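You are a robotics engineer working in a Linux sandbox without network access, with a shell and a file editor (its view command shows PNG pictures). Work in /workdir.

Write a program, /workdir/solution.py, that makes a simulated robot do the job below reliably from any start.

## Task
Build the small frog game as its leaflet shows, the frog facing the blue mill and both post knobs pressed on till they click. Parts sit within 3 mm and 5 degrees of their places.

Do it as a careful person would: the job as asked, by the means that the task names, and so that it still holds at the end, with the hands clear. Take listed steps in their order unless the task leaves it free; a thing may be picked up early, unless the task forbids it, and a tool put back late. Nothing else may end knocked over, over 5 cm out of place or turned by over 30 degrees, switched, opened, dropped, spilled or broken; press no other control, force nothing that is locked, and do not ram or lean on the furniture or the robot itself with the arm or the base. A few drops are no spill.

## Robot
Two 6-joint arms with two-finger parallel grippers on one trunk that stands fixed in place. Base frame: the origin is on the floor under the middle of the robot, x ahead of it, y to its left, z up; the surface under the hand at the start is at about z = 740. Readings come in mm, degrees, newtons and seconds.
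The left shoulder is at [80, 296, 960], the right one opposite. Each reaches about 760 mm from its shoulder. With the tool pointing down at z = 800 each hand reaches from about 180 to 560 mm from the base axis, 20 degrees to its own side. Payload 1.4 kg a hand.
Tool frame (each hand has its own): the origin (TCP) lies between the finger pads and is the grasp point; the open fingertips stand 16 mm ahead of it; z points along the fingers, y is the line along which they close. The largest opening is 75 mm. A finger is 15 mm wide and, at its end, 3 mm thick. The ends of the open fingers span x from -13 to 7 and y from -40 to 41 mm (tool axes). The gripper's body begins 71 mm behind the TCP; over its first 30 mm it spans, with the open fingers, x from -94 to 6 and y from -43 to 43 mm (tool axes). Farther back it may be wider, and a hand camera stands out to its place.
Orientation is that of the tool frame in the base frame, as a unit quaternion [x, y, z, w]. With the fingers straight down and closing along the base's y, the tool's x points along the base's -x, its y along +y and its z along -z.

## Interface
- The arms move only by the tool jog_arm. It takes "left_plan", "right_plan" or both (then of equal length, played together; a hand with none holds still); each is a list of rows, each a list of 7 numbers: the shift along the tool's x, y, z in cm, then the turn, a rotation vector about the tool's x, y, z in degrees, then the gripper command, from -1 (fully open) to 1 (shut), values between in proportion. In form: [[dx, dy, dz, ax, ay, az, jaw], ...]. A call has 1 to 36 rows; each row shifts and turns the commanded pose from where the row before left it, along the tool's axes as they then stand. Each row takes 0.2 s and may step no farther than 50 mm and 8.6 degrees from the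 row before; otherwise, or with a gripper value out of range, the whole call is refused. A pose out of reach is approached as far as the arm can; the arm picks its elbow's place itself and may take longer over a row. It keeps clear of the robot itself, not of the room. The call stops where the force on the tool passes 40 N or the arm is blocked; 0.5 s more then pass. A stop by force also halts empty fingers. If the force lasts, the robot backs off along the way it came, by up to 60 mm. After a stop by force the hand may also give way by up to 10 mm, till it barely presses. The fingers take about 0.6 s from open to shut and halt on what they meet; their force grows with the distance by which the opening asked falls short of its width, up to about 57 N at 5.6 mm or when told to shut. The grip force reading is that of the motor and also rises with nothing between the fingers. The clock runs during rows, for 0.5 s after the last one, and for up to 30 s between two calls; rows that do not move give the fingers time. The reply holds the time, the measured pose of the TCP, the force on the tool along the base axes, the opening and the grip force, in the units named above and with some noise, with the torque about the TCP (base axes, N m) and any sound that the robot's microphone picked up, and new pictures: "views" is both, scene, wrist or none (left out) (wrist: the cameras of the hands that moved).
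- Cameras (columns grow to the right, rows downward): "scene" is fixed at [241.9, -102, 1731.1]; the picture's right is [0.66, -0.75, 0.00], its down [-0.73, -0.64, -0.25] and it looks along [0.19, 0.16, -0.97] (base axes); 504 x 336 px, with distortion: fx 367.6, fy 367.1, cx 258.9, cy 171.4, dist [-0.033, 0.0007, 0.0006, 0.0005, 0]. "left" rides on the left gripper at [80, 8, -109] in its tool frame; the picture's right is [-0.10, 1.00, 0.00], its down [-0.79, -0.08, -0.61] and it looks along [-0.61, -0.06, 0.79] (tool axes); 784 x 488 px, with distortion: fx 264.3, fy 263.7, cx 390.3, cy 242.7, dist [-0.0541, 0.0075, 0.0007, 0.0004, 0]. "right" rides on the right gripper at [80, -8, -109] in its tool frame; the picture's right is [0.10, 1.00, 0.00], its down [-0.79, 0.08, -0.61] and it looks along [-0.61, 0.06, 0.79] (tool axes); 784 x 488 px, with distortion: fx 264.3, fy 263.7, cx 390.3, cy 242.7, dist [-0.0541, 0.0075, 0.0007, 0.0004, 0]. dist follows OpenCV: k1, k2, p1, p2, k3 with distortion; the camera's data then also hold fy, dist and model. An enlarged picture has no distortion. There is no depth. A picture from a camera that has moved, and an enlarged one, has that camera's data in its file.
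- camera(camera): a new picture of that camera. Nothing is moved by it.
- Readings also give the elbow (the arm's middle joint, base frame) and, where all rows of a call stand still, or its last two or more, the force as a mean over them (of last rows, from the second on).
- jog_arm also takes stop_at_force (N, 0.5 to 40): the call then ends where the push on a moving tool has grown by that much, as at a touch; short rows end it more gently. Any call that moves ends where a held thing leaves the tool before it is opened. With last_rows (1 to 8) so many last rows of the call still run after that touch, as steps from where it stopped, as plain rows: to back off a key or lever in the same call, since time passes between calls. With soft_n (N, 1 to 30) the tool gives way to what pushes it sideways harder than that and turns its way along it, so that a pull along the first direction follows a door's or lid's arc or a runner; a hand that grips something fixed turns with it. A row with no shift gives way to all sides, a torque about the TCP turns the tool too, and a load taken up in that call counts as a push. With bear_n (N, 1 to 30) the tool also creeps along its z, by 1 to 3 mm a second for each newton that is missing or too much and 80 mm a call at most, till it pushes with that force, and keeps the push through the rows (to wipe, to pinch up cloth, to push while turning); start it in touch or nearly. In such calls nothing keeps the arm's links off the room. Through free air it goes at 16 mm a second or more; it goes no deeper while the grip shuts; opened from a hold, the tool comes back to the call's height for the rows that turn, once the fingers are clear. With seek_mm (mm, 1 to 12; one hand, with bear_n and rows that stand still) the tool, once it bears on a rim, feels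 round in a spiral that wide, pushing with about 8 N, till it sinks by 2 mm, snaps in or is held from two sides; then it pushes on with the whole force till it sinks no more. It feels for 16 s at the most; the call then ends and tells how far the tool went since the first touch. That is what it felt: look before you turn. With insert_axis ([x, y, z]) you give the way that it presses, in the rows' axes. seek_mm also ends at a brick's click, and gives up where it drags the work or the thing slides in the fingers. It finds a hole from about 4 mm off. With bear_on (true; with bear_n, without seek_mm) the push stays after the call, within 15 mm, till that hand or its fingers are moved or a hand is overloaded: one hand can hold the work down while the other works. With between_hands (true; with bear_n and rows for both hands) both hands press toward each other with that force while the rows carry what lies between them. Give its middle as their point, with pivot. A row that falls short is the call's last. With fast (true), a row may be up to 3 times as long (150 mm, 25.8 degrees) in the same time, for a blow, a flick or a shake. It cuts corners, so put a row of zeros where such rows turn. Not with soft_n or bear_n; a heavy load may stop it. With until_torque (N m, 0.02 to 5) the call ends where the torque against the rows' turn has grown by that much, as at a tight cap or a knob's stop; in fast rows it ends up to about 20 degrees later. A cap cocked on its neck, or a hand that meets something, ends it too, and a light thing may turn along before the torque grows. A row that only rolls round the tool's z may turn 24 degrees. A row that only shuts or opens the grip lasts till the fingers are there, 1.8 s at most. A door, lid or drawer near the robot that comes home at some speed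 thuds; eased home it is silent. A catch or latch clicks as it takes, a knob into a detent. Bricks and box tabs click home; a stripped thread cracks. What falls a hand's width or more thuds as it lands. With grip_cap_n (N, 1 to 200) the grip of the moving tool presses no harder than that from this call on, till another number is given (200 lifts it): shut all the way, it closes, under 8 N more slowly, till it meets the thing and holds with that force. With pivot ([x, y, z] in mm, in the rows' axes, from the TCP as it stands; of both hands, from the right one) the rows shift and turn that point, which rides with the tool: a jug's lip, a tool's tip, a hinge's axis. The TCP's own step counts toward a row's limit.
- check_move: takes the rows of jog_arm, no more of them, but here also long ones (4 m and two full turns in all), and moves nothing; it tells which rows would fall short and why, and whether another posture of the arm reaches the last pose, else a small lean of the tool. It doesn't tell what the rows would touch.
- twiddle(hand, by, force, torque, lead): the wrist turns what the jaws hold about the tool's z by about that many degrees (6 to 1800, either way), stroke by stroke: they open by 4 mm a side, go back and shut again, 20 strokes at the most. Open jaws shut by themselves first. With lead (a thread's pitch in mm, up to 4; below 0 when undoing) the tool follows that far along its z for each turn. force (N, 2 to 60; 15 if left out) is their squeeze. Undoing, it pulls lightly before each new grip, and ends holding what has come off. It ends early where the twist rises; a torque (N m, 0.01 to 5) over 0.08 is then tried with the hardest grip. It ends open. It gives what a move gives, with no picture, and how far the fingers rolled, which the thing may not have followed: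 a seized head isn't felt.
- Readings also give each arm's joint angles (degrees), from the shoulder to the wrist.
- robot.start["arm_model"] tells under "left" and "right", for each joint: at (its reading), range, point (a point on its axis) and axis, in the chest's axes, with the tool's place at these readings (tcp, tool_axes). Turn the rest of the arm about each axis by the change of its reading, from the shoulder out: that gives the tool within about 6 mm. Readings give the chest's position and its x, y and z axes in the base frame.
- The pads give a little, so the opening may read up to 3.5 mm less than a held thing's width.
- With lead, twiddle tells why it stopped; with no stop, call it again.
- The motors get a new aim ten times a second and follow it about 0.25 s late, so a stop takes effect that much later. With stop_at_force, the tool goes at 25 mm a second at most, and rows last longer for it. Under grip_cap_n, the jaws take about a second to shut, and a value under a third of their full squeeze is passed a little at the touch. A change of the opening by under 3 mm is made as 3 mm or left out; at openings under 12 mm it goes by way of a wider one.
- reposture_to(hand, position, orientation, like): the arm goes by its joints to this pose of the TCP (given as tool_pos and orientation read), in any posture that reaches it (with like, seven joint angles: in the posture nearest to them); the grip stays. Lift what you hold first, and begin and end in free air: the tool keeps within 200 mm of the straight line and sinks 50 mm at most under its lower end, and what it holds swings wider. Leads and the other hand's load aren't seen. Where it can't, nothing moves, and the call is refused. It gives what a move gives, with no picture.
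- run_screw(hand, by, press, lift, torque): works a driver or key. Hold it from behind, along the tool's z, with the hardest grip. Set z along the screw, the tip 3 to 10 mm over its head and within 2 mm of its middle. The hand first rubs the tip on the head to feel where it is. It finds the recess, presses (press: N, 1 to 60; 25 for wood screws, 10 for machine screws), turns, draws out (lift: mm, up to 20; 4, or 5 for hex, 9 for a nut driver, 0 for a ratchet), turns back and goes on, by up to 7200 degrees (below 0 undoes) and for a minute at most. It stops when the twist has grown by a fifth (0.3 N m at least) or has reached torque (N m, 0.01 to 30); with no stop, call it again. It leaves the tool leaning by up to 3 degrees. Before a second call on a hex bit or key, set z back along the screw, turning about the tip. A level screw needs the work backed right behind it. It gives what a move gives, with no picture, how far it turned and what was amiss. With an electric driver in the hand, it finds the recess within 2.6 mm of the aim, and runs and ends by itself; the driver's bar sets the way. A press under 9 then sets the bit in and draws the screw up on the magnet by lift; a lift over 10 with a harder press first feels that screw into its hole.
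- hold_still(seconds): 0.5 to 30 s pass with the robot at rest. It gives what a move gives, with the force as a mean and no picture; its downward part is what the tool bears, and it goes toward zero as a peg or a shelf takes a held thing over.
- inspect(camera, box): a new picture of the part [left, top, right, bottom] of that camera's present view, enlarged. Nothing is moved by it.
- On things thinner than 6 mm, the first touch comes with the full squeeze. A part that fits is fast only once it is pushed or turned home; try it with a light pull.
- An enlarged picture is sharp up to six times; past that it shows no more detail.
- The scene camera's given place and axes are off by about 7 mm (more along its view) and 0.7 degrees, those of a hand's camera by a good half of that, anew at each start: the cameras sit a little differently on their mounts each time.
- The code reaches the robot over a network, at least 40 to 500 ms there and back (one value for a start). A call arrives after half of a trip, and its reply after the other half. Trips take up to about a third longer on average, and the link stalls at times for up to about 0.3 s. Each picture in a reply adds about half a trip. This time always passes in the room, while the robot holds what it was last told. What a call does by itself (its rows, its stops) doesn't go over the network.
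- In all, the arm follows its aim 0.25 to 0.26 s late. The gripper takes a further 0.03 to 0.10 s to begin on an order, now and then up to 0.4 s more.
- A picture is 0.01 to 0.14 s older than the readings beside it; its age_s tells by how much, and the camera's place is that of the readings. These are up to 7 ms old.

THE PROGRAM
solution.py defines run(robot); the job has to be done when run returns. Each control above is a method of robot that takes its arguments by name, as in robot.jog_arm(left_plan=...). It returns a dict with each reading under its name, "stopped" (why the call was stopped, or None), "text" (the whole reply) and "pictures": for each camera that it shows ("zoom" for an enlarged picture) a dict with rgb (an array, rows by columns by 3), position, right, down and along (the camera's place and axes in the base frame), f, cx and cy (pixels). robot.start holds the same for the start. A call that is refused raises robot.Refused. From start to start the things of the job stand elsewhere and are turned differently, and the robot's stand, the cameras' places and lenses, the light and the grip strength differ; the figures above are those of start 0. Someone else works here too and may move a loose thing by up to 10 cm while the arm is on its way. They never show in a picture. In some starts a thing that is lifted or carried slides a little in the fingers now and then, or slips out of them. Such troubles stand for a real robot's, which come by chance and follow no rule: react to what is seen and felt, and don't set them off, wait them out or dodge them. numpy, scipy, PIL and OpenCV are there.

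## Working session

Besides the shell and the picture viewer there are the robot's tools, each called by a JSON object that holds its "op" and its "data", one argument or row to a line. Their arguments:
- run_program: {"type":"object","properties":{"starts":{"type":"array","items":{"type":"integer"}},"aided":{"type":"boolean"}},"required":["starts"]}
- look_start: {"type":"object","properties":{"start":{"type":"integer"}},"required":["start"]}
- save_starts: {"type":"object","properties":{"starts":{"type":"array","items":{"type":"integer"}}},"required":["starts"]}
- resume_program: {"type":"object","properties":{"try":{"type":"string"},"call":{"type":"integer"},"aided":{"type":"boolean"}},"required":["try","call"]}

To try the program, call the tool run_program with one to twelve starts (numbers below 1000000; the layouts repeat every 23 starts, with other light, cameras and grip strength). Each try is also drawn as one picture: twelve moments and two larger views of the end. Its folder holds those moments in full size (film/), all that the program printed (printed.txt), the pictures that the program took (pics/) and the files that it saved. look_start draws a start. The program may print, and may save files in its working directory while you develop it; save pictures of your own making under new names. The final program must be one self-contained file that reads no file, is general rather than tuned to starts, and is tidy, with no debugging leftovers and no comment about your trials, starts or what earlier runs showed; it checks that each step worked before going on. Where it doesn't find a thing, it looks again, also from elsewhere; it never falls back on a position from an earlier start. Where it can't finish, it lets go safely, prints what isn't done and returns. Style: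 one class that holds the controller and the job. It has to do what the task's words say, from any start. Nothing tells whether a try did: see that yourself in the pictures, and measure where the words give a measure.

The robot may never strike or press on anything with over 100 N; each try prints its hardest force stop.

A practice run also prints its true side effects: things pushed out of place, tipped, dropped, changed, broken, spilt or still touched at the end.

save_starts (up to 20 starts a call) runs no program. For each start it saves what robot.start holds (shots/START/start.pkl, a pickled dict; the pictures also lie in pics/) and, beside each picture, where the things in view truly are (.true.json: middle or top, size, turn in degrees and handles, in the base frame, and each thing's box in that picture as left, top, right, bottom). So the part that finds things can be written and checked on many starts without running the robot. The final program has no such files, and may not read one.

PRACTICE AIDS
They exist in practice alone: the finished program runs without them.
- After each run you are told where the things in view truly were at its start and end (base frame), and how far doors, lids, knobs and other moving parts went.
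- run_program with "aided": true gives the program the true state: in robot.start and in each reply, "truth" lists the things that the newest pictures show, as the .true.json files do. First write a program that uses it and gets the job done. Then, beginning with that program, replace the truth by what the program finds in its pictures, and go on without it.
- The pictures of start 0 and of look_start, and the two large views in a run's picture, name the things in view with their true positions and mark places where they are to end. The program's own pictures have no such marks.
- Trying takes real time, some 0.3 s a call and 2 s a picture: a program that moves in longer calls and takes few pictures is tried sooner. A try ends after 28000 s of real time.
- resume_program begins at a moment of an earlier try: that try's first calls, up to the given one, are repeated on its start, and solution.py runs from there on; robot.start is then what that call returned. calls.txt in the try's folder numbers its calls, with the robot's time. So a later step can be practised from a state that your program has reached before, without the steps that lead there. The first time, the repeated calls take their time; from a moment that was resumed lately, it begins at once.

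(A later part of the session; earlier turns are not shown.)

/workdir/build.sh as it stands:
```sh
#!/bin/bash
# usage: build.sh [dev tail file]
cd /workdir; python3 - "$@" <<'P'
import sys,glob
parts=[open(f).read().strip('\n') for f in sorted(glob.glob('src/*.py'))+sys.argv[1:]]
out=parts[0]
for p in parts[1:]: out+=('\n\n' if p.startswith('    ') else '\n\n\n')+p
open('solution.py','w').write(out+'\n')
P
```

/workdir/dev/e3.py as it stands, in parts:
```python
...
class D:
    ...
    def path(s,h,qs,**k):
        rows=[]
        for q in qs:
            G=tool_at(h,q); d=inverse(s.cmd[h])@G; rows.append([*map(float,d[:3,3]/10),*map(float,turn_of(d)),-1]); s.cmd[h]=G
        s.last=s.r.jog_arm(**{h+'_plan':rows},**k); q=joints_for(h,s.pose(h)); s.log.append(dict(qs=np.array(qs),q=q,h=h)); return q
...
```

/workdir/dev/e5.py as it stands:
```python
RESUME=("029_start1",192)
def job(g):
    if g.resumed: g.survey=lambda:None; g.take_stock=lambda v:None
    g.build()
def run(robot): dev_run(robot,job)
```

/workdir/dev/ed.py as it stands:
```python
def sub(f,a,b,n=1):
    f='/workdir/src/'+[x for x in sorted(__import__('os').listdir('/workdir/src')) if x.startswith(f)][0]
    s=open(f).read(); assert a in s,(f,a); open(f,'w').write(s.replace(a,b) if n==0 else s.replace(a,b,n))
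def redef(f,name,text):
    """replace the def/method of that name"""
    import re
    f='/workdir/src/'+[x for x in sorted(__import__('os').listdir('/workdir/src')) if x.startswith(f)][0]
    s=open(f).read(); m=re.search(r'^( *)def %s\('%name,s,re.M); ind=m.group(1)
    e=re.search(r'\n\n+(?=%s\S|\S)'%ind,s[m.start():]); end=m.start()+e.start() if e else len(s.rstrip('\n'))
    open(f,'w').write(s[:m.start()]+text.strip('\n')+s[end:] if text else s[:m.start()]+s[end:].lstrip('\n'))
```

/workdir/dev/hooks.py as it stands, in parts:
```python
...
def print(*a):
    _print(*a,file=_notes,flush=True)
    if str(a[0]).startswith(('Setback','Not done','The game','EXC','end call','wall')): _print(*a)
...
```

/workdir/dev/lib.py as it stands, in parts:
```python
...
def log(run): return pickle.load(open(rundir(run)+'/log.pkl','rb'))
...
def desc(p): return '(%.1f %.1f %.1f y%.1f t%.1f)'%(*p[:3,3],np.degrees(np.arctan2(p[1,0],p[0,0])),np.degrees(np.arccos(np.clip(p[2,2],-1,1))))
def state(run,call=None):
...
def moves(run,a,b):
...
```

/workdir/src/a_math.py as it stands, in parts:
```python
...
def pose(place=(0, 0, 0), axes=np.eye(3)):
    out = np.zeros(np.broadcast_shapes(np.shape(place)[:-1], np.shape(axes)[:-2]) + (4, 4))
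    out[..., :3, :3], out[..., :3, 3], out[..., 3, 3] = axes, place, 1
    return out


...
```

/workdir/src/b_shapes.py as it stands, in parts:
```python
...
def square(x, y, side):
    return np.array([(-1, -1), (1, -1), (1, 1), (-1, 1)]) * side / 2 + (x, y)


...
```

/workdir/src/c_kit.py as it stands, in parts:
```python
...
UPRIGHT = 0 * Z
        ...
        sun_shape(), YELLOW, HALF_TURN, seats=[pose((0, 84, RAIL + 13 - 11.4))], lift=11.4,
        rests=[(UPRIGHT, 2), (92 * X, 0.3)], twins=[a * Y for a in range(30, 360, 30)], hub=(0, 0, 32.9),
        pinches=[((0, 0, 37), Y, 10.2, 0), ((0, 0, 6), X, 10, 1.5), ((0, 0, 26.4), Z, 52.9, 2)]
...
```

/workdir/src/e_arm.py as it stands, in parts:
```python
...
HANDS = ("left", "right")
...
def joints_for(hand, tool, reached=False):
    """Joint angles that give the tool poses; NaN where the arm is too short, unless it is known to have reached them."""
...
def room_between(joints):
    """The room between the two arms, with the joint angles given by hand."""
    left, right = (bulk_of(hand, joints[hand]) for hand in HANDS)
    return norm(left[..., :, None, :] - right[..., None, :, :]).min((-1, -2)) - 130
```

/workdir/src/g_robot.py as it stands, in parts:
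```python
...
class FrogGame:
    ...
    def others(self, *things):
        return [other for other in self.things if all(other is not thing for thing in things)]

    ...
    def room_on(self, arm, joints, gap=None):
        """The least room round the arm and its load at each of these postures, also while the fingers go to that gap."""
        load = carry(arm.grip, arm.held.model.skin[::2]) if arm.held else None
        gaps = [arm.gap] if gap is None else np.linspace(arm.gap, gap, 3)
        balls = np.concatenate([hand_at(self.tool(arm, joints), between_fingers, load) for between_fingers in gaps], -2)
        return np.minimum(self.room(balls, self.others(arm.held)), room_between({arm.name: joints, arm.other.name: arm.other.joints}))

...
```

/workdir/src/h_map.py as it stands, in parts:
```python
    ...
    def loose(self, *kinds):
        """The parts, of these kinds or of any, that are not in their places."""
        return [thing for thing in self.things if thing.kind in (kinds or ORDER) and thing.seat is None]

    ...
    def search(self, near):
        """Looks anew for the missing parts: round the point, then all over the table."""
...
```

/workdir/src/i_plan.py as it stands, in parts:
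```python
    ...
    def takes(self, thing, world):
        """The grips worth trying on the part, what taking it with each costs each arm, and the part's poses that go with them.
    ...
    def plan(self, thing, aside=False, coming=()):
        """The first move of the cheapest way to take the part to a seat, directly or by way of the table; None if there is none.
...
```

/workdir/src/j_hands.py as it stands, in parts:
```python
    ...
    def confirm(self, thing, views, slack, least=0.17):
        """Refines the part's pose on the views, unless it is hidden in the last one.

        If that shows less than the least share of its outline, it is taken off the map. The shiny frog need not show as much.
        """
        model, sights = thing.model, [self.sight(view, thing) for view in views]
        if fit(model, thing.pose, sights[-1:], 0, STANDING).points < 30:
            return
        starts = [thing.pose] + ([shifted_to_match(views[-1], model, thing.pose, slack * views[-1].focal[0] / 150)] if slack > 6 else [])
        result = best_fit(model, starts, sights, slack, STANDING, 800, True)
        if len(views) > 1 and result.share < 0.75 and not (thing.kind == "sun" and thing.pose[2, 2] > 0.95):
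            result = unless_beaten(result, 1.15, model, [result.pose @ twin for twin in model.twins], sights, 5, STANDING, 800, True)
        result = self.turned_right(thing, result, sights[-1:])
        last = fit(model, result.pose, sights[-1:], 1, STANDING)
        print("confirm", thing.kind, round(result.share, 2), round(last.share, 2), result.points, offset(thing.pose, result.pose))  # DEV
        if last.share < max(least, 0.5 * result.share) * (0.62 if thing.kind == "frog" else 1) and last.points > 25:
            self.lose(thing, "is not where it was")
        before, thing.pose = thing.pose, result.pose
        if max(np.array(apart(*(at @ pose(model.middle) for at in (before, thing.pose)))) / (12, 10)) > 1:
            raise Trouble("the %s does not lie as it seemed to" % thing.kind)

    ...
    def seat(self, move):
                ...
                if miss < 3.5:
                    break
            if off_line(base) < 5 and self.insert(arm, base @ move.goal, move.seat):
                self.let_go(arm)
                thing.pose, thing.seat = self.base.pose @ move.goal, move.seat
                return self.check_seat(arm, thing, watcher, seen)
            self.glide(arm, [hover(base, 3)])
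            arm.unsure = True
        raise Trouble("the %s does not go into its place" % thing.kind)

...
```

```bash
cd /workdir && grep -n -B6 -A6 "Setback" runs/047_start163/notes.txt | cut -c1-190; sed -n 1,287p src/g_robot.py
```

```text
6-spot mill 0.73 [ 530. -267.  751.]
7-spot sun 0.65 [ 451. -107.  759.]
8-spot frog 0.2 [ 382. -232.  770.]
9-spot sun 0.09 [377. 578. 755.]
10-stock base(397 38 818 y-90 t0) side board(413 201 784 y-5 t0) side board(416 240 784 y-5 t0) back board(419 277 794 y-5 t0) board holder(416 239 754 y-5 t0) rail(257 15 746 y89 t0) peg ho
11-  -- search, call 81
12:Setback: the right arm was stopped on its way
13-   (call 98)
14-  -- search, call 100
15:Setback: the right arm was stopped on its way
16-   (call 118)
17-  -- search, call 120
18-spot frog 0.59 [ 381. -235.  760.]
19-== call 156 t=524 cpu=248 PICK frog right w38 d4 sq1 c6.4 tilt 43 from (374 -217 745 y20 t35) to (298 -255 740 y20 t0)
20-confirm frog 0.46 0.46 470 [ 0.7 -2.1 -2.2 -0.5  0.1  0.1]
21-confirm frog 0.48 0.52 902 [ 0.3  0.2 -0.   0.   0.1  0. ]
--
202-  press 3 [-0.7 -0.2 -1.6  0.   0.3 -0.1] [0.8, -1.5, 3.4] False
203-  press 6 [-1.6 -1.1 -3.3 -0.1  0.7 -0.1] [2.2, -3.1, 7.1] False
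204-  press 9 [-2.2 -0.6 -5.1  0.   1.  -0.2] [-1.0, 1.9, 9.2] False
205-  press 12 [-2.6 -1.4 -6.8  0.2  1.2 -0.2] [-1.6, 3.1, 11.2] False
206-  press 15 [-2.7 -1.5 -8.9  0.4  1.5 -0.4] [-2.6, 3.1, 13.3] True
207-sits knob True 0.92 241 [ 0.1  0.  -0.5  0.2  0.4 -0.2]
208:Setback: no hand can get at the sun
209-   (call 562)
210:Setback: the sun cannot be got at as it seems to lie
211-   (call 562)
212-  -- search, call 562
213-spot sun 0.13 [ 442. -103.  767.]
214-spot sun 0.7 [ 451. -106.  756.]
215-== call 605 t=1496 cpu=491 PICK sun right w10 d9 sq1 c36.7 tilt 12 from (454 -129 744 y-83 t60) to (500 -274 744 y-69 t60)
216-confirm sun 0.62 0.6 363 [ 1.3  0.2  1.5 -0.2 -0.1 -0.1]
# ---------------------------------------------------------------- the controller and the job

FRICTION = np.array([0.19, 0.65, 0.48, 0.32, 0.29, 0.24])   # degrees by which a moving joint trails its aim
PARKED = {"left": np.array([12.0, -12, 100, 80, 0, 0]), "right": np.array([-12.0, -12, 100, 80, 0, 0])}
HOVER = 5.0         # mm over its first touch at which a part is lined up
STANDING = np.diag(np.array([6, 6, 4.5, 2, 2, 4]) ** -2.0)   # how well the pose of a part on the map is known
MOVED = 14.0        # mm by which the base has to seem off its place to count as moved
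MOST_PULL = 100.0   # mm by which the base may be drawn nearer
REGRIP = 4.0        # what putting a part down and taking it anew costs in a plan


class Trouble(Exception):
    """A step did not work."""


class FrogGame:
    """Drives the two arms, keeps a map of the table and builds the game."""

    def __init__(self, robot):
        self.robot = robot
        self.random = np.random.default_rng(0)
        self.things = []
        self.base = None
        self.bare = None
        self.lost_at = np.array([400.0, 0.0, TABLE])
        self.clicked = False
        self.pressed = set()
        self.setbacks = 0
        self.pulled = 0.0
        self.sightings = []
        self.arms = {hand: Record(name=hand, errors=np.zeros(18), bias=np.zeros(6), sense=np.zeros(6), adrift=True,
                                  jaw=-1.0, held=None, grip=None, guesses=[], unsure=False, width=0.0,
                                  lookouts=np.zeros((0, 6))) for hand in HANDS}
        self.note(robot.start)
        for arm in self.arms.values():
            view = make_view(robot.start["pictures"][arm.name])
            arm.other = self.arms[HANDS[arm.name == "left"]]
            arm.aim, arm.balance = arm.read, grey_balance(view, arm.read)
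            arm.told_mount = arm.mount = inverse(arm.read) @ view.camera

    # ------------------------------------------------------------ moving

    def note(self, reply):
        """Takes the readings of a reply."""
        self.reply = reply
        for hand, arm in self.arms.items():
            if hand + "_tool_pos" in reply:
                arm.gap, arm.force, arm.angles = (reply[hand + name] for name in ("_finger_gap", "_ft_force", "_joint angles"))
                self.follow(arm, pose(reply[hand + "_tool_pos"], Rotation.from_quat(reply[hand + "_orientation"]).as_matrix()))

    def follow(self, arm, read):
        """Takes a reading of the tool's pose."""
        arm.read, arm.joints = read, joints_for(arm.name, read, True) - arm.sense * PLAY
        if arm.held:
            arm.held.pose = self.tool(arm) @ arm.grip

    def tool(self, arm, joints=None):
        """The tool's true pose."""
        return true_tool(arm.name, arm.errors, arm.joints if joints is None else joints)

    def joints(self, arm, tools):
        """The joint readings for the poses; a pose that is a little too far is drawn toward the shoulder."""
        joints = readings_for(arm.name, arm.errors, tools)
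        inward = unit(SHOULDER[arm.name] - carry(tools, -LINKS[5]))
        for mm in (1, 2.5, 5, 8):
            short = ~(joints[..., 2:3] > LOWEST[2])
            if short.any():
                joints = np.where(short, readings_for(arm.name, arm.errors, pose(mm * inward) @ tools), joints)
        return joints

    def check_reach(self, arm, joints):
        if leeway(arm.name, joints).min() < -2:
            raise Trouble("the %s arm does not reach" % arm.name)

    def play(self, arm, path, **options):
        """Leads the joints through the path, a row a step, aiming ahead by their friction. Tells whether it ran to its end."""
        turned_at, aims = arm.joints, []
        for joints in path:
            moving = np.abs(joints - turned_at) > 0.1
            arm.sense = np.where(moving, np.sign(joints - turned_at), arm.sense)
            turned_at = np.where(moving, joints, turned_at)
            aims.append(tool_at(arm.name, joints + stretching(joints) @ arm.bias + arm.sense * (FRICTION + PLAY)))
        return self.aim_at(arm, aims, **options)

    def aim_at(self, arm, aims, **options):
        """Leads the robot's aim through these poses. Tells whether it ran to its end."""
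        rows = []
        for aim in aims:
            count = int(max(np.array(apart(arm.aim, aim)) / (48, 8.3))) + 1
            for goal in between(arm.aim, aim, np.arange(1, count + 1) / count):
                step, arm.aim = inverse(arm.aim) @ goal, goal
                rows.append([*(step[:3, 3] / 10).tolist(), *turn_of(step).tolist(), arm.jaw])
        for first in range(0, len(rows), 36):
            if not self.jog(arm, rows[first:first + 36], **options):
                return False
        return True

    def jog(self, arm, rows, **options):
        self.note(self.robot.jog_arm(**{arm.name + "_plan": rows}, **options))
        self.clicked |= any(sound in str(self.reply.get("heard")) for sound in ("snap", "click"))
        if self.reply["stopped"] or "out of reach" in self.reply["text"]:
            arm.aim, arm.adrift, arm.sense = arm.read, True, np.zeros(6)
            if arm.held and "left the tool" in self.reply["text"]:
                self.lose(arm.held, "has slipped out of the fingers")
            return False
        return True

    def anchor(self, arm):
        """After a stop the robot's aim is not known exactly: sets it anew, to where the arm stands."""
        if arm.adrift:
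            try:
                aim = arm.read
                self.note(self.robot.reposture_to(hand=arm.name, position=aim[:3, 3].tolist(), like=list(arm.angles),
                                                  orientation=Rotation.from_matrix(aim[:3, :3]).as_quat().tolist()))
                arm.aim, arm.adrift, arm.sense = aim, False, np.zeros(6)
            except self.robot.Refused:
                pass

    def learn_bias(self, arm, wanted, rate):
        arm.bias = np.clip(arm.bias + rate * np.linalg.solve(stretching(wanted), wanted - arm.joints), -1.5, 1.5)

    def set_gap(self, arm, gap, newtons=200):
        arm.jaw = float(np.clip(1 - 2 * gap / WIDEST, -1, 1))
        self.jog(arm, [[0, 0, 0, 0, 0, 0, arm.jaw]] * 2, grip_cap_n=newtons)

    # ------------------------------------------------------------ keeping clear

    def others(self, *things):
        return [other for other in self.things if all(other is not thing for thing in things)]

    def room(self, balls, things, beyond=16.0):
        """The least room between each set of balls (..., n, 4) and the things, the table and the trunk, up to beyond."""
        columns = np.ascontiguousarray(balls.reshape(-1, 4).T)
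        x, y, z, radii = columns
        to_trunk = np.hypot(np.maximum(x - TRUNK[0, 0], 0), np.maximum(z - TRUNK[0, 2], 0))
        room = np.minimum(np.minimum(z - TABLE, to_trunk), beyond + radii)
        lows, highs = columns[:3] - (radii + beyond), columns[:3] + (radii + beyond)
        lowest, highest = lows.min(1), highs.max(1)
        for thing in things:
            corners = carry(thing.pose, thing.model.corners)
            low, high = corners.min(0), corners.max(0)
            if (low < highest).all() and (high > lowest).all():
                near = np.flatnonzero(lows[2] < high[2])
                for k in range(2):
                    near = near[(lows[k, near] < high[k]) & (highs[k, near] > low[k])]
                room[near] = np.minimum(room[near], distance_to(thing.model, carry(inverse(thing.pose), columns[:3, near].T)))
        return (room - radii).reshape(balls.shape[:-1]).min(-1)

    def hand_room(self, tools, gap, things, beyond=16.0):
        """The least room round the hand at each of many poses."""
        return np.concatenate([self.room(hand_at(tools[k:k + 150], gap), things, beyond) for k in range(0, len(tools), 150)])

    def room_on(self, arm, joints, gap=None):
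        """The least room round the arm and its load at each of these postures, also while the fingers go to that gap."""
        load = carry(arm.grip, arm.held.model.skin[::2]) if arm.held else None
        gaps = [arm.gap] if gap is None else np.linspace(arm.gap, gap, 3)
        balls = np.concatenate([hand_at(self.tool(arm, joints), between_fingers, load) for between_fingers in gaps], -2)
        return np.minimum(self.room(balls, self.others(arm.held)), room_between({arm.name: joints, arm.other.name: arm.other.joints}))

    def steps(self, arm, corners, length):
        """Postures along straight joint moves through the corners, so many mm (or a sixth as many degrees) apart."""
        fine = np.vstack([np.linspace(a, b, 40)[:-1] for a, b in zip(corners, corners[1:])] + [corners[-1]])
        tools = tool_at(arm.name, fine)
        far, angle = apart(tools[:-1], tools[1:])
        way = np.r_[0, np.cumsum(np.maximum(far, 6 * angle) + 1e-6)]
        marks = np.linspace(0, way[-1], int(way[-1] / length) + 2)
        return np.stack([np.interp(marks, way, column) for column in fine.T], 1), marks

    def route(self, arm, goal):
        """Corners of a short joint path to the goal that keeps clear of everything."""
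        start = arm.joints
        ends = np.minimum(self.room_on(arm, np.array([start, goal])), 14) - 1.5

        def clear(corners):
            path, marks = self.steps(arm, corners, 9)
            needed = np.minimum(14, np.minimum(ends[0] + 0.12 * marks, ends[1] + 0.12 * (marks[-1] - marks)))
            return (leeway(arm.name, path) > min(0, *leeway(arm.name, path[[0, -1]])) - 0.5).all() and all(
                (self.room_on(arm, path[k::4]) >= needed[k::4]).all() for k in range(min(4, len(path))))

        def above(joints, height):
            risen = self.joints(arm, raised(self.tool(arm, joints), height))
            return risen if leeway(arm.name, risen) > 0 else joints + height * np.array([0, -0.2, 0.12, 0.04, 0, 0])

        heights = sorted(itertools.product((0, 30, 70, 120, 180), repeat=2), key=sum)
        options = [[start, above(start, a), above(goal, b), goal] for a, b in heights]
        for _ in range(150):
            a, b = self.random.uniform(10, 180, 2)
            wander = self.random.normal(size=(2, 6)) * (5, 4, 4, 5, 8, 10)
            options.append([start, above(start, a) + wander[0] * a / 120, above(goal, b) + wander[1] * b / 120, goal])
        for corners in options:
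            if clear(corners):
                return corners
        return None

    def travel(self, arm, goal):
        """Takes the arm to these joint readings through free air."""
        self.check_reach(arm, goal)
        self.anchor(arm)
        if room_between({arm.name: goal, arm.other.name: arm.other.joints}) < 25 and goal is not PARKED[arm.name]:
            self.park(arm.other)
        corners = self.route(arm, goal)
        if corners is None:
            if goal is PARKED[arm.name] or not self.park(arm.other):
                raise Trouble("no clear way for the %s arm" % arm.name)
            return self.travel(arm, goal)
        path, _ = self.steps(arm, corners, 30 if arm.held else 40)
        path = np.vstack([path[:1] + (path[1] - path[0]) / 3, path[1:-1], path[-1:] + (path[-2] - path[-1]) / 4, path[-1:]])
        if not self.play(arm, path):
            raise Trouble("the %s arm was stopped on its way" % arm.name)
        self.learn_bias(arm, goal, 0.25)

    def park(self, arm):
        """Takes the arm out of the way; tells whether it had to move."""
        away = np.abs(arm.joints - PARKED[arm.name]).max() > 5
        if away:
            self.travel(arm, PARKED[arm.name])
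        return away

    def glide(self, arm, goals, step=7.0, **options):
        """Takes the tool through the poses in straight lines, so many mm a row. Tells whether it was not stopped."""
        self.anchor(arm)
        tools = [self.tool(arm)]
        for goal in goals:
            count = int(max(np.array(apart(tools[-1], goal)) / (step, 2.5))) + 1
            tools += list(between(tools[-1], goal, np.arange(1, count + 1) / count))
        path = self.joints(arm, np.array(tools[1:]))
        self.check_reach(arm, path)
        return self.play(arm, path, **options)

    def home_in(self, arm, goal, way, points, tolerance):
        """Brings the tool to the pose along the way, again and again till the points, in its frame, are in line with their places."""
        for attempt in range(4):
            if not self.glide(arm, [moved(goal, np.r_[-7 * way, 0, 0, 0]), goal], 5):
                raise Trouble("the %s hand was stopped" % arm.name)
            self.learn_bias(arm, self.joints(arm, goal), 0.6)
            misses = carry(self.tool(arm), points) - carry(goal, points)
            if norm(np.cross(misses, way)).max() < tolerance * (1 + attempt / 4) and np.abs(misses @ way).max() < 3:
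                return

    def nudge(self, arm, step, focus, wiggle):
        """Shifts and turns the aim by the step, about a point of the tool, and then leads it round a level circle that wide."""
        path = self.joints(arm, moved(self.tool(arm) @ pose(focus), [0 * step, step]) @ pose(-focus))
        self.check_reach(arm, path[1:])
        reads, motors = tool_at(arm.name, path), joints_for(arm.name, arm.read, True)
        circle = [(*point, 0) for point in ring(wiggle, 8) if wiggle] + [0 * Z]
        self.aim_at(arm, pose(circle) @ reads[1] @ inverse(reads[0]) @ arm.aim)
        arm.sense = np.clip(arm.sense + (joints_for(arm.name, arm.read, True) - motors) / np.maximum(PLAY, 0.1), -1, 1)
        self.follow(arm, arm.read)

    def relax(self, arm):
        """Takes the arm's aim back to where it stands, so that it presses on nothing."""
        self.anchor(arm)
        arm.sense = np.zeros(6)
        self.play(arm, np.array([arm.joints]))

    # ------------------------------------------------------------ looking

    def view_of(self, arm, picture):
        view = make_view(picture, arm.balance)
        self.follow(arm, view.camera @ inverse(arm.told_mount))
        view.arm, view.joints, view.camera = arm, arm.joints, self.camera(arm, arm.joints)
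        view.hand = [(gripper(round(arm.gap)), inverse(self.mount(arm)))]
        view.other_hand = [(gripper(round(arm.other.gap)), self.tool(arm.other))]
        view.free = 1 - sheet(view, *view.hand[0], 3)
        return view

    def mount(self, arm, errors=None):
        return arm.mount @ moved(np.eye(4), (arm.errors if errors is None else errors)[12:])

    def camera(self, arm, joints, errors=None):
        """The camera's true pose."""
        errors = arm.errors if errors is None else errors
        return true_tool(arm.name, errors, joints) @ self.mount(arm, errors)

    def see(self, arm):
        arm.view = self.view_of(arm, self.robot.camera(camera=arm.name)["pictures"][arm.name])
        return arm.view

    def zoom(self, arm, point, radius):
        """An enlarged picture of a ball round the point."""
        inside = carry(inverse(self.camera(arm, arm.joints)), point)
        wide = arm.view
        half = np.clip(radius * wide.focal[0] * norm(inside) / max(inside[2], 30) ** 2, 41, 240) * wide.size / wide.size[1]
        middle = np.clip(project(wide, inside), half, wide.size - half)
        box = [int(value) for value in (*(middle - half), *(middle + half))]
        return self.view_of(arm, self.robot.inspect(camera=arm.name, box=box)["pictures"]["zoom"])
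```

```bash
cd /workdir && export OMP_NUM_THREADS=1 && sed -n 296,474p src/g_robot.py && python3 - <<'E'
exec(open('dev/lib.py').read())
r='047_start163'; moves(r,95,100); moves(r,116,120)
st,L=log(r)
for c in (98,118): print(L[c-1][2]['text'][:700])
E
```

```text
        model = shape(fingers(arm.gap, FINGER[:3]))
        sights = [(self.zoom(arm, carry(self.tool(arm), (0, 0, -10)), 48), arm.mount, [])]
        starts = [pose((x, y, x * 0.7)) for x in (-7, 0, 7) for y in (-7, 0, 7)]
        rough = max((fit(model, start, sights, 10, (10, 0.4), 500) for start in starts), key=lambda result: result.share)
        if rough.share > 0.25:
            arm.mount = inverse(fit(model, pose(rough.pose[:3, 3]), sights, 3, (8, 0.4), 900).pose) @ arm.mount

    def explain(self, story):
        """The arms' errors and the base's last place that best explain these sightings, each with the number of its place."""
        sightings = Record(**{key: np.array([vars(s)[key] for s in story]) for key in vars(story[0])})
        _, firsts, sightings.place = np.unique(sightings.place, return_index=True, return_inverse=True)
        groups = [(arm, rows_of(sightings, sightings.hand == hand)) for hand, arm in self.arms.items() if hand in sightings.hand]
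        doubt = np.r_[[1.3, 1, 1, 2.5, 2.5, 2.5], [12, 7, 5, 0.6, 1.2, 1.0], [1, 1, 1, 0.4, 0.4, 0.4]]
        middle, split = pose(60 * Z), 18 * len(groups)

        def bases(values):
            places = values[split:].reshape(-1, 3)
            return pose(np.c_[places[:, :2], np.full(len(places), TABLE)], turn(places[:, 2:] * Z))

        def misses(values):
            out = []
            for (arm, group), errors in zip(groups, values[:split].reshape(-1, 18)):
                seen = self.camera(arm, group.joints, errors) @ group.seen
                trust = np.outer(group.weight, 1 / np.repeat((0.6, 0.15), 3))
                out += [(offset(bases(values)[group.place] @ middle, seen @ middle) * trust).ravel(), errors / doubt]
            return np.concatenate(out)

        firsts = [self.camera(self.arms[story[k].hand], story[k].joints) @ story[k].seen for k in firsts]
        start = np.r_[np.ravel([arm.errors for arm, _ in groups]), np.ravel([(*at[:2, 3], heading(at)) for at in firsts])]
        values, cost = minimised(misses, start)
        return Record(story=story, cost=cost + 60 * len(firsts) - 70 * len(story), base=bases(values)[-1],
                      errors=list(zip([arm for arm, _ in groups], values[:split].reshape(-1, 18))))

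    def adopt(self, stories):
        """Takes on the calibration that goes with the likeliest of these lists of sightings."""
        best = min(map(self.explain, stories), key=lambda explanation: explanation.cost)
        for arm, errors in best.errors:
            arm.errors = errors
        self.sightings, self.base.pose = best.story, best.base
        self.misfit = best.cost + 70 * len(best.story) - 60; self.base_moves = [s.place for s in best.story]  # DEV

    def calibrate(self, view):
        """Uses the base in this view to calibrate the arms, allowing for its having been moved or mistaken."""
        at = self.find_base(view)
        if at is None:
            return
        self.base = self.base or self.add("base", at)
        seen, place = inverse(view.camera) @ at, self.sightings[-1].place if self.sightings else 0
        weight = min(np.count_nonzero(visible_outline(view, self.base.model, seen, view.hand, 500).kind) / 420, 1) ** 1.5
        story = self.sightings + [Record(hand=view.arm.name, joints=view.joints, seen=seen, weight=weight, place=place)]
        stories = [story]
        if place:
            stories.append([Record(**{**vars(s), "place": min(s.place, place - 1)}) for s in story])
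            stories.append([s for s in story if s.place != place - 1])
        if max(apart(at, self.base.pose)) > 12:
            stories.append(story[:-1] + [Record(**{**vars(story[-1]), "place": place + 1})])
            stories += [story[:k] + story[k + 1:] for k in range(len(story))[-3:]]
        self.adopt(stories)

    def move_base(self, at):
        for thing in self.things:
            if thing.seat is not None:
                thing.pose = at @ inverse(self.base.pose) @ thing.pose
        self.base.pose = at

    def add(self, kind, at):
        self.things.append(Record(kind=kind, model=KIT[kind], pose=at, seat=None))
        return self.things[-1]

    def built(self, views):
        """One model of the base and the parts that sit firmly on it, and the sights of it in these views."""
        parts = [thing for thing in self.things if thing.seat is not None and thing.kind not in ("frog", "mill")]
        return assembly(tuple(sorted((part.kind, part.seat) for part in parts))), [self.sight(view, self.base, *parts) for view in views]

    def sighted(self, arm):
        """On how many sightings of the base the arm's calibration rests."""
        return sum(sighting.hand == arm.name for sighting in self.sightings)

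    def find_base(self, view):
        """The base's pose as this view has it, or None. Where it is not expected, it has to show far better."""
        def expected(result):
            return self.sighted(view.arm) > 3 and max(np.array(apart(result.pose, self.base.pose)) / (MOVED, 20)) < 1

        def convincing(result):
            points, share = (70, 0.25) if expected(result) else (150, 0.38) if self.base else (300, 0.5 - 0.05 * self.setbacks)
            return result.points > points and result.share > share

        def best_of(results, starts, degrees):
            guesses = [guess for at in starts for guess in (at, shifted_to_match(view, model, at, 30))]
            results = results + [fit(model, guess, sights, 20, (20, degrees)) for guess in guesses]
            return max(results, key=lambda result: result.score * result.share * (1.8 if expected(result) else 1))

        model, sights = self.built([view])
        best = self.base and best_of([fit(model, self.base.pose, sights, 6, (20, 2))], [self.base.pose], 2)
        if not (best and expected(best) and convincing(best)):
            best = best_of([best] if best else [], standing_poses(KIT["base"], [view], [], 4), 20)
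            best = best_of([best], best.pose @ spin(np.outer((90, 180, 270), Z)), 20)
        return fit(model, best.pose, sights, 4, (20, 3), 1500).pose if convincing(best) else None

    def lookouts(self, arm):
        """Postures high over the table from which the camera looks down."""
        while len(arm.lookouts) < 2400:
            joints = self.random.uniform((-65, -15, 16, 5, -45, -110), (65, 72, 125, 96, 45, 110), (5000, 6))
            tools = tool_at(arm.name, joints)
            points = carry(tools, [(0, 62, -68), (0, -62, -68), (-94, 62, -68), (-94, -62, -68), (0, 41, 16), (0, -41, 16), (95, 0, -110)])
            lowest = points[..., 2].min(1)
            good = (lowest > TABLE + 185) & (lowest < TABLE + 290) & (tools[:, 2, 2] < -0.65)
            good &= (points[..., 0].min(1) > 150) & (points[..., 0].max(1) < 650) & (np.abs(points[..., 1]).max(1) < 480)
            arm.lookouts = np.vstack([arm.lookouts, joints[good & (leeway(arm.name, joints) > 3)]])
        return arm.lookouts

    def seen_from(self, arm, joints, points):
        """How well each point shows from each posture, from 0 to 1, and the directions in which it is seen."""
        cameras = self.camera(arm, joints)
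        inside = carry(inverse(cameras), points)
        pixels = project(arm.view, inside)
        free = sample(cv2.erode(arm.view.free, np.ones((25, 25), np.uint8)), pixels) * within(arm.view, pixels, 35) * (inside[..., 2] > 80)
        ways = unit(points - cameras[:, None, :3, 3])
        return free * ramp(norm(inside), 560, 300) * ramp(-ways[..., 2], 0.45, 0.8), ways

    def tour(self, points, times, most=8, arms=None, elbow=180):
        """Moves from lookout to lookout till each point has been seen so many times, from different sides.

        At each it yields the arm and how well each point shows from there. The elbow is bent by so many degrees at most.
        """
        lacking, earlier = np.full(len(points), float(times)), []
        for _ in range(most):
            best = None
            for arm in arms or self.arms.values():
                joints = self.lookouts(arm)[self.lookouts(arm)[:, 2] < elbow]
                quality, ways = self.seen_from(arm, joints, points)
                gains = np.minimum(quality, lacking)
                for old_quality, old_ways in earlier:
                    gains *= 1 - np.minimum(2 * old_quality, 0.9) * ramp((ways * old_ways).sum(-1), 0.85, 0.97)
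                whim = self.random.uniform(0, min(self.setbacks, 3) / 10, len(joints))
                gains = gains.sum(1) * (1 - 0.002 * np.abs(joints - arm.joints).max(1) - whim)
                for k in np.argsort(-gains)[:25]:
                    eye = self.camera(arm, joints[k])[:3, 3]
                    shown = ~np.any([hidden(t.model, carry(inverse(t.pose), eye), carry(inverse(t.pose), points))
                                     for t in self.things if t.model.radius > 80 and t.pose[2, 2] > 0.9] + [quality[k] == 0], 0)
                    gain = gains[k] * (quality[k] * lacking * shown).sum() / max((quality[k] * lacking).sum(), 1e-6)
                    if best is None or gain > best[0]:
                        best = gain, arm, joints[k], quality[k] * shown, ways[k].copy()
            gain, arm, joints, quality, ways = best
            if gain < 0.15:
                return
            self.travel(arm, joints)
            useful = quality * (lacking > 0.1)
            lacking = np.maximum(lacking - np.minimum(2 * quality, 1), 0)
            earlier.append((quality, ways))
            yield arm, useful

    def survey(self):
        """Begins the map anew: calibrates both arms on the base and returns wide views of the whole table."""
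        views, self.things, self.sightings, self.base = [], [], [], None
        grid = table_grid(50).reshape(-1, 3)
        for arm in self.arms.values():
            arm.errors = np.zeros(18)
            self.travel(arm, PARKED[arm.name] + (0, 10, -10, -15, 0, 0))
            self.calibrate_mount(arm)
        for arm in self.arms.values():
            self.park(arm.other)
            side = grid[(grid[:, 0] > 180) & (grid[:, 0] < 720) & (np.abs(grid[:, 1] - SHOULDER[arm.name][1] * 0.6) < 290)]
            for _ in self.tour(side, 3, most=6, arms=[arm]):
                views.append(self.see(arm))
                self.calibrate(views[-1])
        for arm in reversed(self.arms.values()) if self.base else ():
            self.park(arm.other)
            for count, elbow in ((6, 180), (8, 28)):
                corners = carry(self.base.pose, [(x, y, DECK + 35) for x in (-70, 70) for y in (-70, 50)])
                lacking = max(count - self.sighted(arm), 2)
                for _ in self.tour(corners, lacking, lacking, [arm], elbow):
                    views.append(self.see(arm))
                    self.calibrate(views[-1])
        if min(map(self.sighted, self.arms.values())) < 6 - self.setbacks:
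            raise Trouble("the base is not in sight")
        for view in views:
            view.camera = self.camera(view.arm, view.joints)
        return views
96 l 13 [-40.72  29.88  67.52  58.18 -12.79 107.83] d [-20.5    1.94   1.39 -13.04  11.06  52.7 ] aim- [-0.32  0.46  0.09 -0.48  0.09  0.02] [-1.6, 2.1, 1.0] 
98 r 13 [ 28.05  18.2   77.18  81.3   15.63 -13.2 ] d [  7.41 -10.04  11.41   7.9   -5.25  40.01] aim- [  8.88 -13.21  15.28   8.86  -5.79  47.69] [2.5, 0.5, 0.4] 
99 r 0 [ 27.96  18.23  77.1   81.48  15.71 -13.12] d [-0.08  0.03 -0.08  0.18  0.09  0.08] aim- [ 0.08 -0.03  0.08 -0.18 -0.09 -0.08] [-2.8, -0.9, -1.6] 
100 r 4 [ 27.88  18.29  71.4   87.07  15.71 -13.47] d [-0.08  0.05 -5.7   5.59 -0.01 -0.35] aim- [-0.04 -0.92 -0.06  0.1  -0.07 -0.11] [-0.6, -1.1, -1.0] 
116 l 13 [-40.86  30.32  67.13  58.01 -13.37 107.43] d [-20.71   1.8    1.92 -13.46  10.3   52.3 ] aim- [-0.18  0.21  0.21 -0.15  0.53  0.44] [0.7, -0.9, 1.0] 
118 r 13 [ 28.08  18.24  77.52  80.74  16.29 -14.34] d [ 7.39 -9.81 11.6   7.59 -4.37 38.92] aim- [  8.94 -13.11  14.76   9.55  -6.33  48.87] [4.7, 1.8, 1.0] 
119 r 0 [ 28.    18.17  77.65  80.87  16.15 -14.4 ] d [-0.09 -0.07  0.14  0.13 -0.14 -0.06] aim- [ 0.09  0.07 -0.14 -0.13  0.14  0.06] [-0.4, 0.3, -0.4] 
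120 r 4 [ 28.02  17.96  71.89  86.52  16.31 -14.31] d [ 0.03 -0.2  -5.76  5.65  0.16  0.09] aim- [-0.05 -0.43 -0.39  0.22  0.46 -0.11] [2.2, 0.5, 0.4] 
clock: 327.9
left_tool_pos: [495.5, 27.6, 955.5]
left_orientation: [0.929, 0.286, 0.207, 0.115]
left_ft_force: [-0.7, 0.7, 0.6]
left_moment: [0.05, 0.05, 0.03]
left_finger_gap: 75.0
left_finger_force: 0.1
left_joint angles: [40.7, 29.9, 0.0, 81.2, 44.5, 102.8, -107.8]
left_elbow: [175.2, 201.1, 1188.9]
right_tool_pos: [371.8, -195.6, 953.6]
right_orientation: [-0.345, 0.928, -0.131, 0.046]
right_ft_force: [2.5, 0.5, 0.4]
right_moment: [-0.01, -0.08, 0.03]
right_finger_gap: 75.0
right_finger_force: 0.1
right_joint angles: [28.1, 18.2, 0.0, 90.9, 67.6, 105.7, -13.1]
right_elbow: [150.0, -251.9, 1211.0]
right hand out of reach, approached as far as the arm can: row 7 (row 7: the arm would meet 
clock: 394.0
left_tool_pos: [497.1, 26.8, 954.8]
left_orientation: [0.927, 0.289, 0.211, 0.114]
left_ft_force: [0.5, 0.4, 1.4]
left_moment: [0.02, -0.01, 0.0]
left_finger_gap: 75.0
left_finger_force: 0.0
left_joint angles: [40.9, 30.3, 0.0, 81.0, 44.1, 103.4, -107.4]
left_elbow: [176.0, 200.0, 1188.1]
right_tool_pos: [373.8, -197.3, 952.7]
right_orientation: [-0.354, 0.924, -0.137, 0.047]
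right_ft_force: [4.7, 1.8, 1.0]
right_moment: [-0.07, 0.0, 0.01]
right_finger_gap: 75.0
right_finger_force: 0.1
right_joint angles: [28.1, 18.3, 0.0, 91.2, 67.0, 106.3, -14.3]
right_elbow: [151.1, -252.0, 1211.2]
right hand out of reach, approached as far as the arm can: row 6 (row 6: the arm would meet the
```

```bash
cd /workdir && export OMP_NUM_THREADS=1 && grep -n "def room_between" -B22 -A22 src/e_arm.py && python3 - <<'E'
exec(open('dev/lib.py').read())
import re
for f in sorted(glob.glob('runs/0[34]*_start*')):
    r=os.path.basename(f)
    try: st,L=log(r)
    except Exception: continue
    for i,(n,k,o,aim) in enumerate(L):
        t=o.get('text','')
        if 'would meet' in t:
            J={h:joints_for(h,pose(o[h+'_tool_pos'],Rotation.from_quat(o[h+'_orientation']).as_matrix()),True) for h in HANDS}
            print(r,i+1,re.search(r'(left|right) hand out of reach',t).group(1),re.search(r'would meet[^)]*',t).group(0)[:90],round(float(room_between(J)),1),o['left_tool_pos'],o['right_tool_pos'])
E
```

```text
106-    """The joint readings at which the tool truly has these poses."""
107-    true = joints_for(hand, tool)
108-    readings = true - errors[:6]
109-    near = ((readings > LOWEST - MOST_SLIP) & (readings < HIGHEST + MOST_SLIP)).all(-1)
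110-    for _ in range(rounds):
111-        readings[near] = true[near] - slip(hand, errors, readings[near])
112-    return readings
113-
114-
115-def ease(hand, errors, tools, lift, least=0.8):
116-    """What it costs the arm to be at each tool pose, to back off from it and to lift from it; infinite where it cannot.
117-
118-    Joints near their ends cost more, and so does a leaning tool.
119-    """
120-    margins = np.full(tools.shape[:-2], 99.0)
121-    for outer, inner in ((pose(lift * Z), np.eye(4)), (np.eye(4), np.eye(4)), (np.eye(4), BACK)):
122-        good = margins > least
123-        margins[good] = np.minimum(margins[good], leeway(hand, readings_for(hand, errors, outer @ tools[good] @ inner, 1)))
124-    costs = 2.5 * ramp(margins, 13, 2.5) ** 2 + 7 * ramp(margins, 2.5, 0) + 1.2 * (1 + tools[..., 2, 2])
125-    return np.where(margins > least, costs, np.inf)
126-
127-
128:def room_between(joints):
129-    """The room between the two arms, with the joint angles given by hand."""
130-    left, right = (bulk_of(hand, joints[hand]) for hand in HANDS)
131-    return norm(left[..., :, None, :] - right[..., None, :, :]).min((-1, -2)) - 130
047_start163 98 right would meet the other arm; short by 24.0 mm and 6.0 degrees 22.1 [495.5, 27.6, 955.5] [371.8, -195.6, 953.6]
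047_start163 118 right would meet the other arm; short by 5.0 mm and 1.0 degrees 19.8 [497.1, 26.8, 954.8] [373.8, -197.3, 952.7]
```

```bash
cd /workdir && export OMP_NUM_THREADS=1 && cat dev/t48.py | head -30; sed -n 215,260p runs/047_start163/notes.txt | grep -E "==|Setb|confirm|lean" | cut -c1-150; ls runs/047_start163/state_* | tail -8; python3 - <<'E'
exec(open('/workdir/dev/ed.py').read())
sub('c','rests=[(UPRIGHT, 2), (92 * X, 0.3)]','rests=[(UPRIGHT, 3), (92 * X, 0.3), (59.5 * Y, 1.2), (-59.5 * Y, 1.2)]')
sub('c','''(-59.5 * Y, 1.2)], twins=[a * Y for a in range(30, 360, 30)], hub=(0, 0, 32.9),''','''(-59.5 * Y, 1.2)],
        twins=[a * Y for a in range(30, 360, 30)], hub=(0, 0, 32.9),''')
sub('g','''        ends = np.minimum(self.room_on(arm, np.array([start, goal])), 14) - 1.5
''','''        ends = np.minimum(self.room_on(arm, np.array([start, goal]), shy=22), 14) - 1.5
''')
sub('g','(self.room_on(arm, path[k::4]) >= needed[k::4])','(self.room_on(arm, path[k::4], shy=22) >= needed[k::4])')
sub('g','''    def room_on(self, arm, joints, gap=None):
        """The least room round the arm and its load at each of these postures, also while the fingers go to that gap."""''','''    def room_on(self, arm, joints, gap=None, shy=0):
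        """The least room round the arm and its load at each of these postures, also while the fingers go to that gap.

        The other arm counts as nearer by shy mm.
        """''')
sub('g','room_between({arm.name: joints, arm.other.name: arm.other.joints}))\n\n    def steps','room_between({arm.name: joints, arm.other.name: arm.other.joints}) - shy)\n\n    def steps')
E
cat > dev/t103.py <<'E'
exec(open('dev/lib.py').read())
g=state('047_start163',605); g.setbacks=0; t=g.loose('sun')[0]; print(desc(t.pose))
G=g.takes(t,g.others(t)); ok=np.isfinite(G.take.min(1)); print(ok.sum(), G.take.min(1)[ok], G.width[ok], G.square[ok])
m=g.plan(t); print(m and (m.cost,m.grip.width,m.seat,desc(m.goal)))
E
python3 dev/t103.py
```

```text
exec(open('dev/t21.py').read().split("if __name")[0])
def why(g,th,n=7,askew=False):
    print('---',th.kind,desc(th.pose@pose(th.model.middle)))
    gr=grips_of(th.kind,askew); T=((th.pose@th.model.same)[:,None]@gr.pose).reshape(-1,4,4); W=np.tile(gr.width,len(th.model.same)); D=np.tile(gr.depth,len(th.model.same)); out=[]
    for h in HANDS:
        a=g.arms[h]; J=g.joints(a,T); lw=np.array([leeway(h,g.joints(a,t)) for t in (T,raised(T,30),T@BACK)]); ok=np.flatnonzero(lw[0]>-3)
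        for k in ok[::len(ok)//400+1]:
            r=g.hand_room(T[k:k+1],opening_for(W[k]),g.others(th))[0]; out.append((min(lw[:,k].min()-1,r),h,k,J[k],lw[:,k],r))
    for s,h,k,j,lw,r in sorted(out,key=lambda o:-o[0])[:n]:
        print(h,'w%d d%d'%(W[k],D[k]),j.round(),lw.round(1),'room %.1f'%r,[(t.kind,round(float(x),1)) for t in g.others(th) for x in g.hand_room(T[k:k+1],opening_for(W[k]),[t]) if x<min(3,g.hand_room(T[k:k+1],opening_for(W[k]),[])[0]-.01)])
if __name__=='__main__':
    g=world(7); g.things=[t for t in g.things if t.kind!='bridge']; why(g,g.loose('rail')[0])
    g=world(16); why(g,g.loose('bridge')[0]); why(g,g.loose('bridge')[1],2)
    g=world(22); why(g,g.loose('bridge')[0],4); why(g,g.loose('bridge')[1],4)
    for st in (11,18):
        g=world(st); g.move_base(pose(-(42 if st==11 else 90)*X)@g.base.pose); why(g,g.loose('sun')[0],4); print(g.takes(g.loose('sun')[0],g.others(g.loose('sun')[0])).take.min(0))
== call 605 t=1496 cpu=491 PICK sun right w10 d9 sq1 c36.7 tilt 12 from (454 -129 744 y-83 t60) to (500 -274 744 y-69 t60)
confirm sun 0.62 0.6 363 [ 1.3  0.2  1.5 -0.2 -0.1 -0.1]
confirm sun 0.65 0.79 600 [ 0.3  0.7  0.1  0.3 -0.1 -0.1]
confirm sun 0.64 0.6 795 [-0.2 -0.3  0.7  0.1 -0.  -0. ]
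  lean [-0.2  0.6]
confirm sun 0.59 0.6 313 [ 1.2 -2.2 -2.5 -0.2  1.7 -0.2]
== call 632 t=1553 cpu=505 PICK sun right w10 d4 sq1 c3.3 tilt 18 from (500 -271 743 y-53 t58) to 0
confirm sun 0.66 0.68 380 [ 2.2 -0.   1.5 -0.9 -0.4  0.2]
confirm sun 0.71 0.84 761 [ 0.6  0.1 -0.8 -0.7 -0.6 -0. ]
confirm sun 0.73 0.78 1148 [ 0.1 -0.1 -0.7 -0.5 -0.3  0.1]
runs/047_start163/state_501.pkl
runs/047_start163/state_520.pkl
runs/047_start163/state_533.pkl
runs/047_start163/state_562.pkl
runs/047_start163/state_605.pkl
runs/047_start163/state_617.pkl
runs/047_start163/state_632.pkl
runs/047_start163/state_649.pkl
(453.9 -129.2 743.8 y-82.6 t60.5)
16 [10.5   3.54  3.14  2.85  1.04  0.39  0.99  2.79  2.51  6.31  3.67  1.45  2.32  3.85  3.25  2.95] [10.2 10.2 10.2 10.2 10.2 10.2 10.2 10.2 10.2 10.2 10.2 10.2 10.2 10.2 10.2 10.2] [ True  True  True  True  True  True  True  True  True  True  True  True  True  True  True  True]
(np.float64(8.179103472791912), np.float64(10.2), None, '(342.9 -233.8 743.3 y103.0 t59.5)')
```

```bash
cd /workdir && for d in runs/03[89]_* runs/04[0-7]_*; do echo "$(basename $d | sed s/_start/:/) $(grep -c 'The game is built' $d/notes.txt) $(grep -h Setback $d/notes.txt | sed -e 's/Setback: //; s/the //g; s/has slipped out of fingers/SLIP/; s/is not where it was/moved/; s/does not lie as it seemed to/lies/; s/does not go into its place/NOGO/; s/was not between fingers as it should be/MISS/; s/no hand can get at/NOHAND/' | uniq -c | sed 's/^ *1 //; s/^ *//' | tr '\n' ';' | cut -c1-170)"; done
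```

```text
038:0 1 
038:14 1 3 base does not come nearer;
038:18 1 bridge moved;base does not come nearer;
038:19 1 NOHAND rail;4 base is not in sight;
038:2 0 frog moved;mill MISS;bridge SLIP;7 not found: bridge;
038:21 1 knob MISS;
038:3 1 side board does not sit right;
038:6 1 mill MISS;
039:54 1 frog MISS;mill moved;bridge NOGO;sun MISS;
039:57 0 4 mill MISS;sun cannot be got at as it seems to lie;mill MISS;mill SLIP;not found: mill, bridge, knob;
039:58 0 NOHAND frog;frog cannot be got at as it seems to lie;2 NOHAND frog;frog cannot be got at as it seems to lie;2 NOHAND frog;frog cannot be got at as it seems to lie;
039:61 1 mill NOGO;
039:62 1 
039:63 1 rail SLIP;
039:66 1 right arm does not reach;sun moved;
039:68 0 4 bridge moved;4 base is not in sight;side board NOGO;side board moved;2 not found: side board;
040:68 1 knob moved;
040:71 1 mill moved;right hand was stopped;2 there is nowhere to put sun;no clear way for right arm;
040:74 1 bridge SLIP;
040:77 1 sun moved;sun is not in its place;
040:80 0 mill moved;NOHAND sun;sun cannot be got at as it seems to lie;2 NOHAND sun;sun cannot be got at as it seems to lie;2 NOHAND sun;sun cannot be got at as it seems to lie;
040:81 1 side board SLIP;side board moved;NOHAND back board;back board cannot be got at as it seems to lie;2 NOHAND back board;back board cannot be got at as it seems to lie;
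040:84 1 mill lies;3 mill moved;rail SLIP;
040:91 0 3 side board NOGO;side board moved;side board cannot be got at as it seems to lie;2 NOHAND side board;side board cannot be got at as it seems to lie;
041:102 1 back board moved;
041:103 1 NOHAND sun;sun cannot be got at as it seems to lie;sun lies;sun moved;
041:105 1 knob moved;
041:110 1 bridge moved;
041:113 1 4 frog moved;side board NOGO;base has been moved;left arm does not reach;back board moved;
041:114 1 base has been moved;
041:92 1 left arm does not reach;rail moved;
041:95 0 no clear way for left arm;mill moved;4 no clear way for left arm;side board moved;side board cannot be got at as it seems to lie;2 NOHAND side board;side board cannot be 
042:118 1 bridge moved;
042:125 1 
042:126 1 NOHAND sun;sun cannot be got at as it seems to lie;sun moved;
042:127 1 4 sun lies;
042:131 1 
042:133 1 2 bridge moved;rail SLIP;sun moved;back board NOGO;
042:136 0 
042:137 1 
043:138 1 
043:140 1 2 bridge moved;NOHAND sun;sun cannot be got at as it seems to lie;no clear way for right arm;
043:146 1 frog SLIP;4 bridge moved;bridge SLIP;NOHAND sun;sun cannot be got at as it seems to lie;right arm does not reach;
043:151 1 not found: knob, knob;not found: knob;3 not found: knob, knob;mill moved;base is not in sight;knob NOGO;base has been moved;
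043:152 0 NOHAND rail;rail cannot be got at as it seems to lie;NOHAND rail;NOHAND mill;rail cannot be got at as it seems to lie;2 NOHAND rail;mill cannot be got at as it seems to l
043:156 0 frog moved;bridge MISS;sun SLIP;sun cannot be got at as it seems to lie;2 NOHAND sun;sun cannot be got at as it seems to lie;2 NOHAND sun;sun cannot be got at as it seems
043:158 0 NOHAND rail;2 there is nowhere to put rail;rail SLIP;2 rail lies;rail moved;NOHAND rail;rail cannot be got at as it seems to lie;2 NOHAND rail;rail cannot be got at as it
043:159 1 
044:140 0 
045:140 0 
046:172 1 NOHAND sun;sun cannot be got at as it seems to lie;sun moved;
046:174 1 frog SLIP;
046:175 1 rail moved;
046:176 1 
046:177 1 
046:179 0 not found: bridge, side board, knob, knob, sun;not found: frog, bridge, knob, knob, sun;not found: bridge, side board, back board, knob, knob, sun;not found: back board, 
046:181 1 sun moved;
046:183 1 bridge moved;back board NOGO;
047:161 1 
047:162 1 
047:163 1 2 right arm was stopped on its way;NOHAND sun;sun cannot be got at as it seems to lie;
047:164 1 mill moved;
047:165 1 bridge moved;bridge SLIP;
047:166 1 
047:167 1 
047:168 1 bridge SLIP;bridge moved;rail SLIP;
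```

```bash
cd /workdir && ./build.sh dev/hooks.py dev/e5.py && python3 -c "import ast;ast.parse(open('solution.py').read())"
```

```text
(no output)
```

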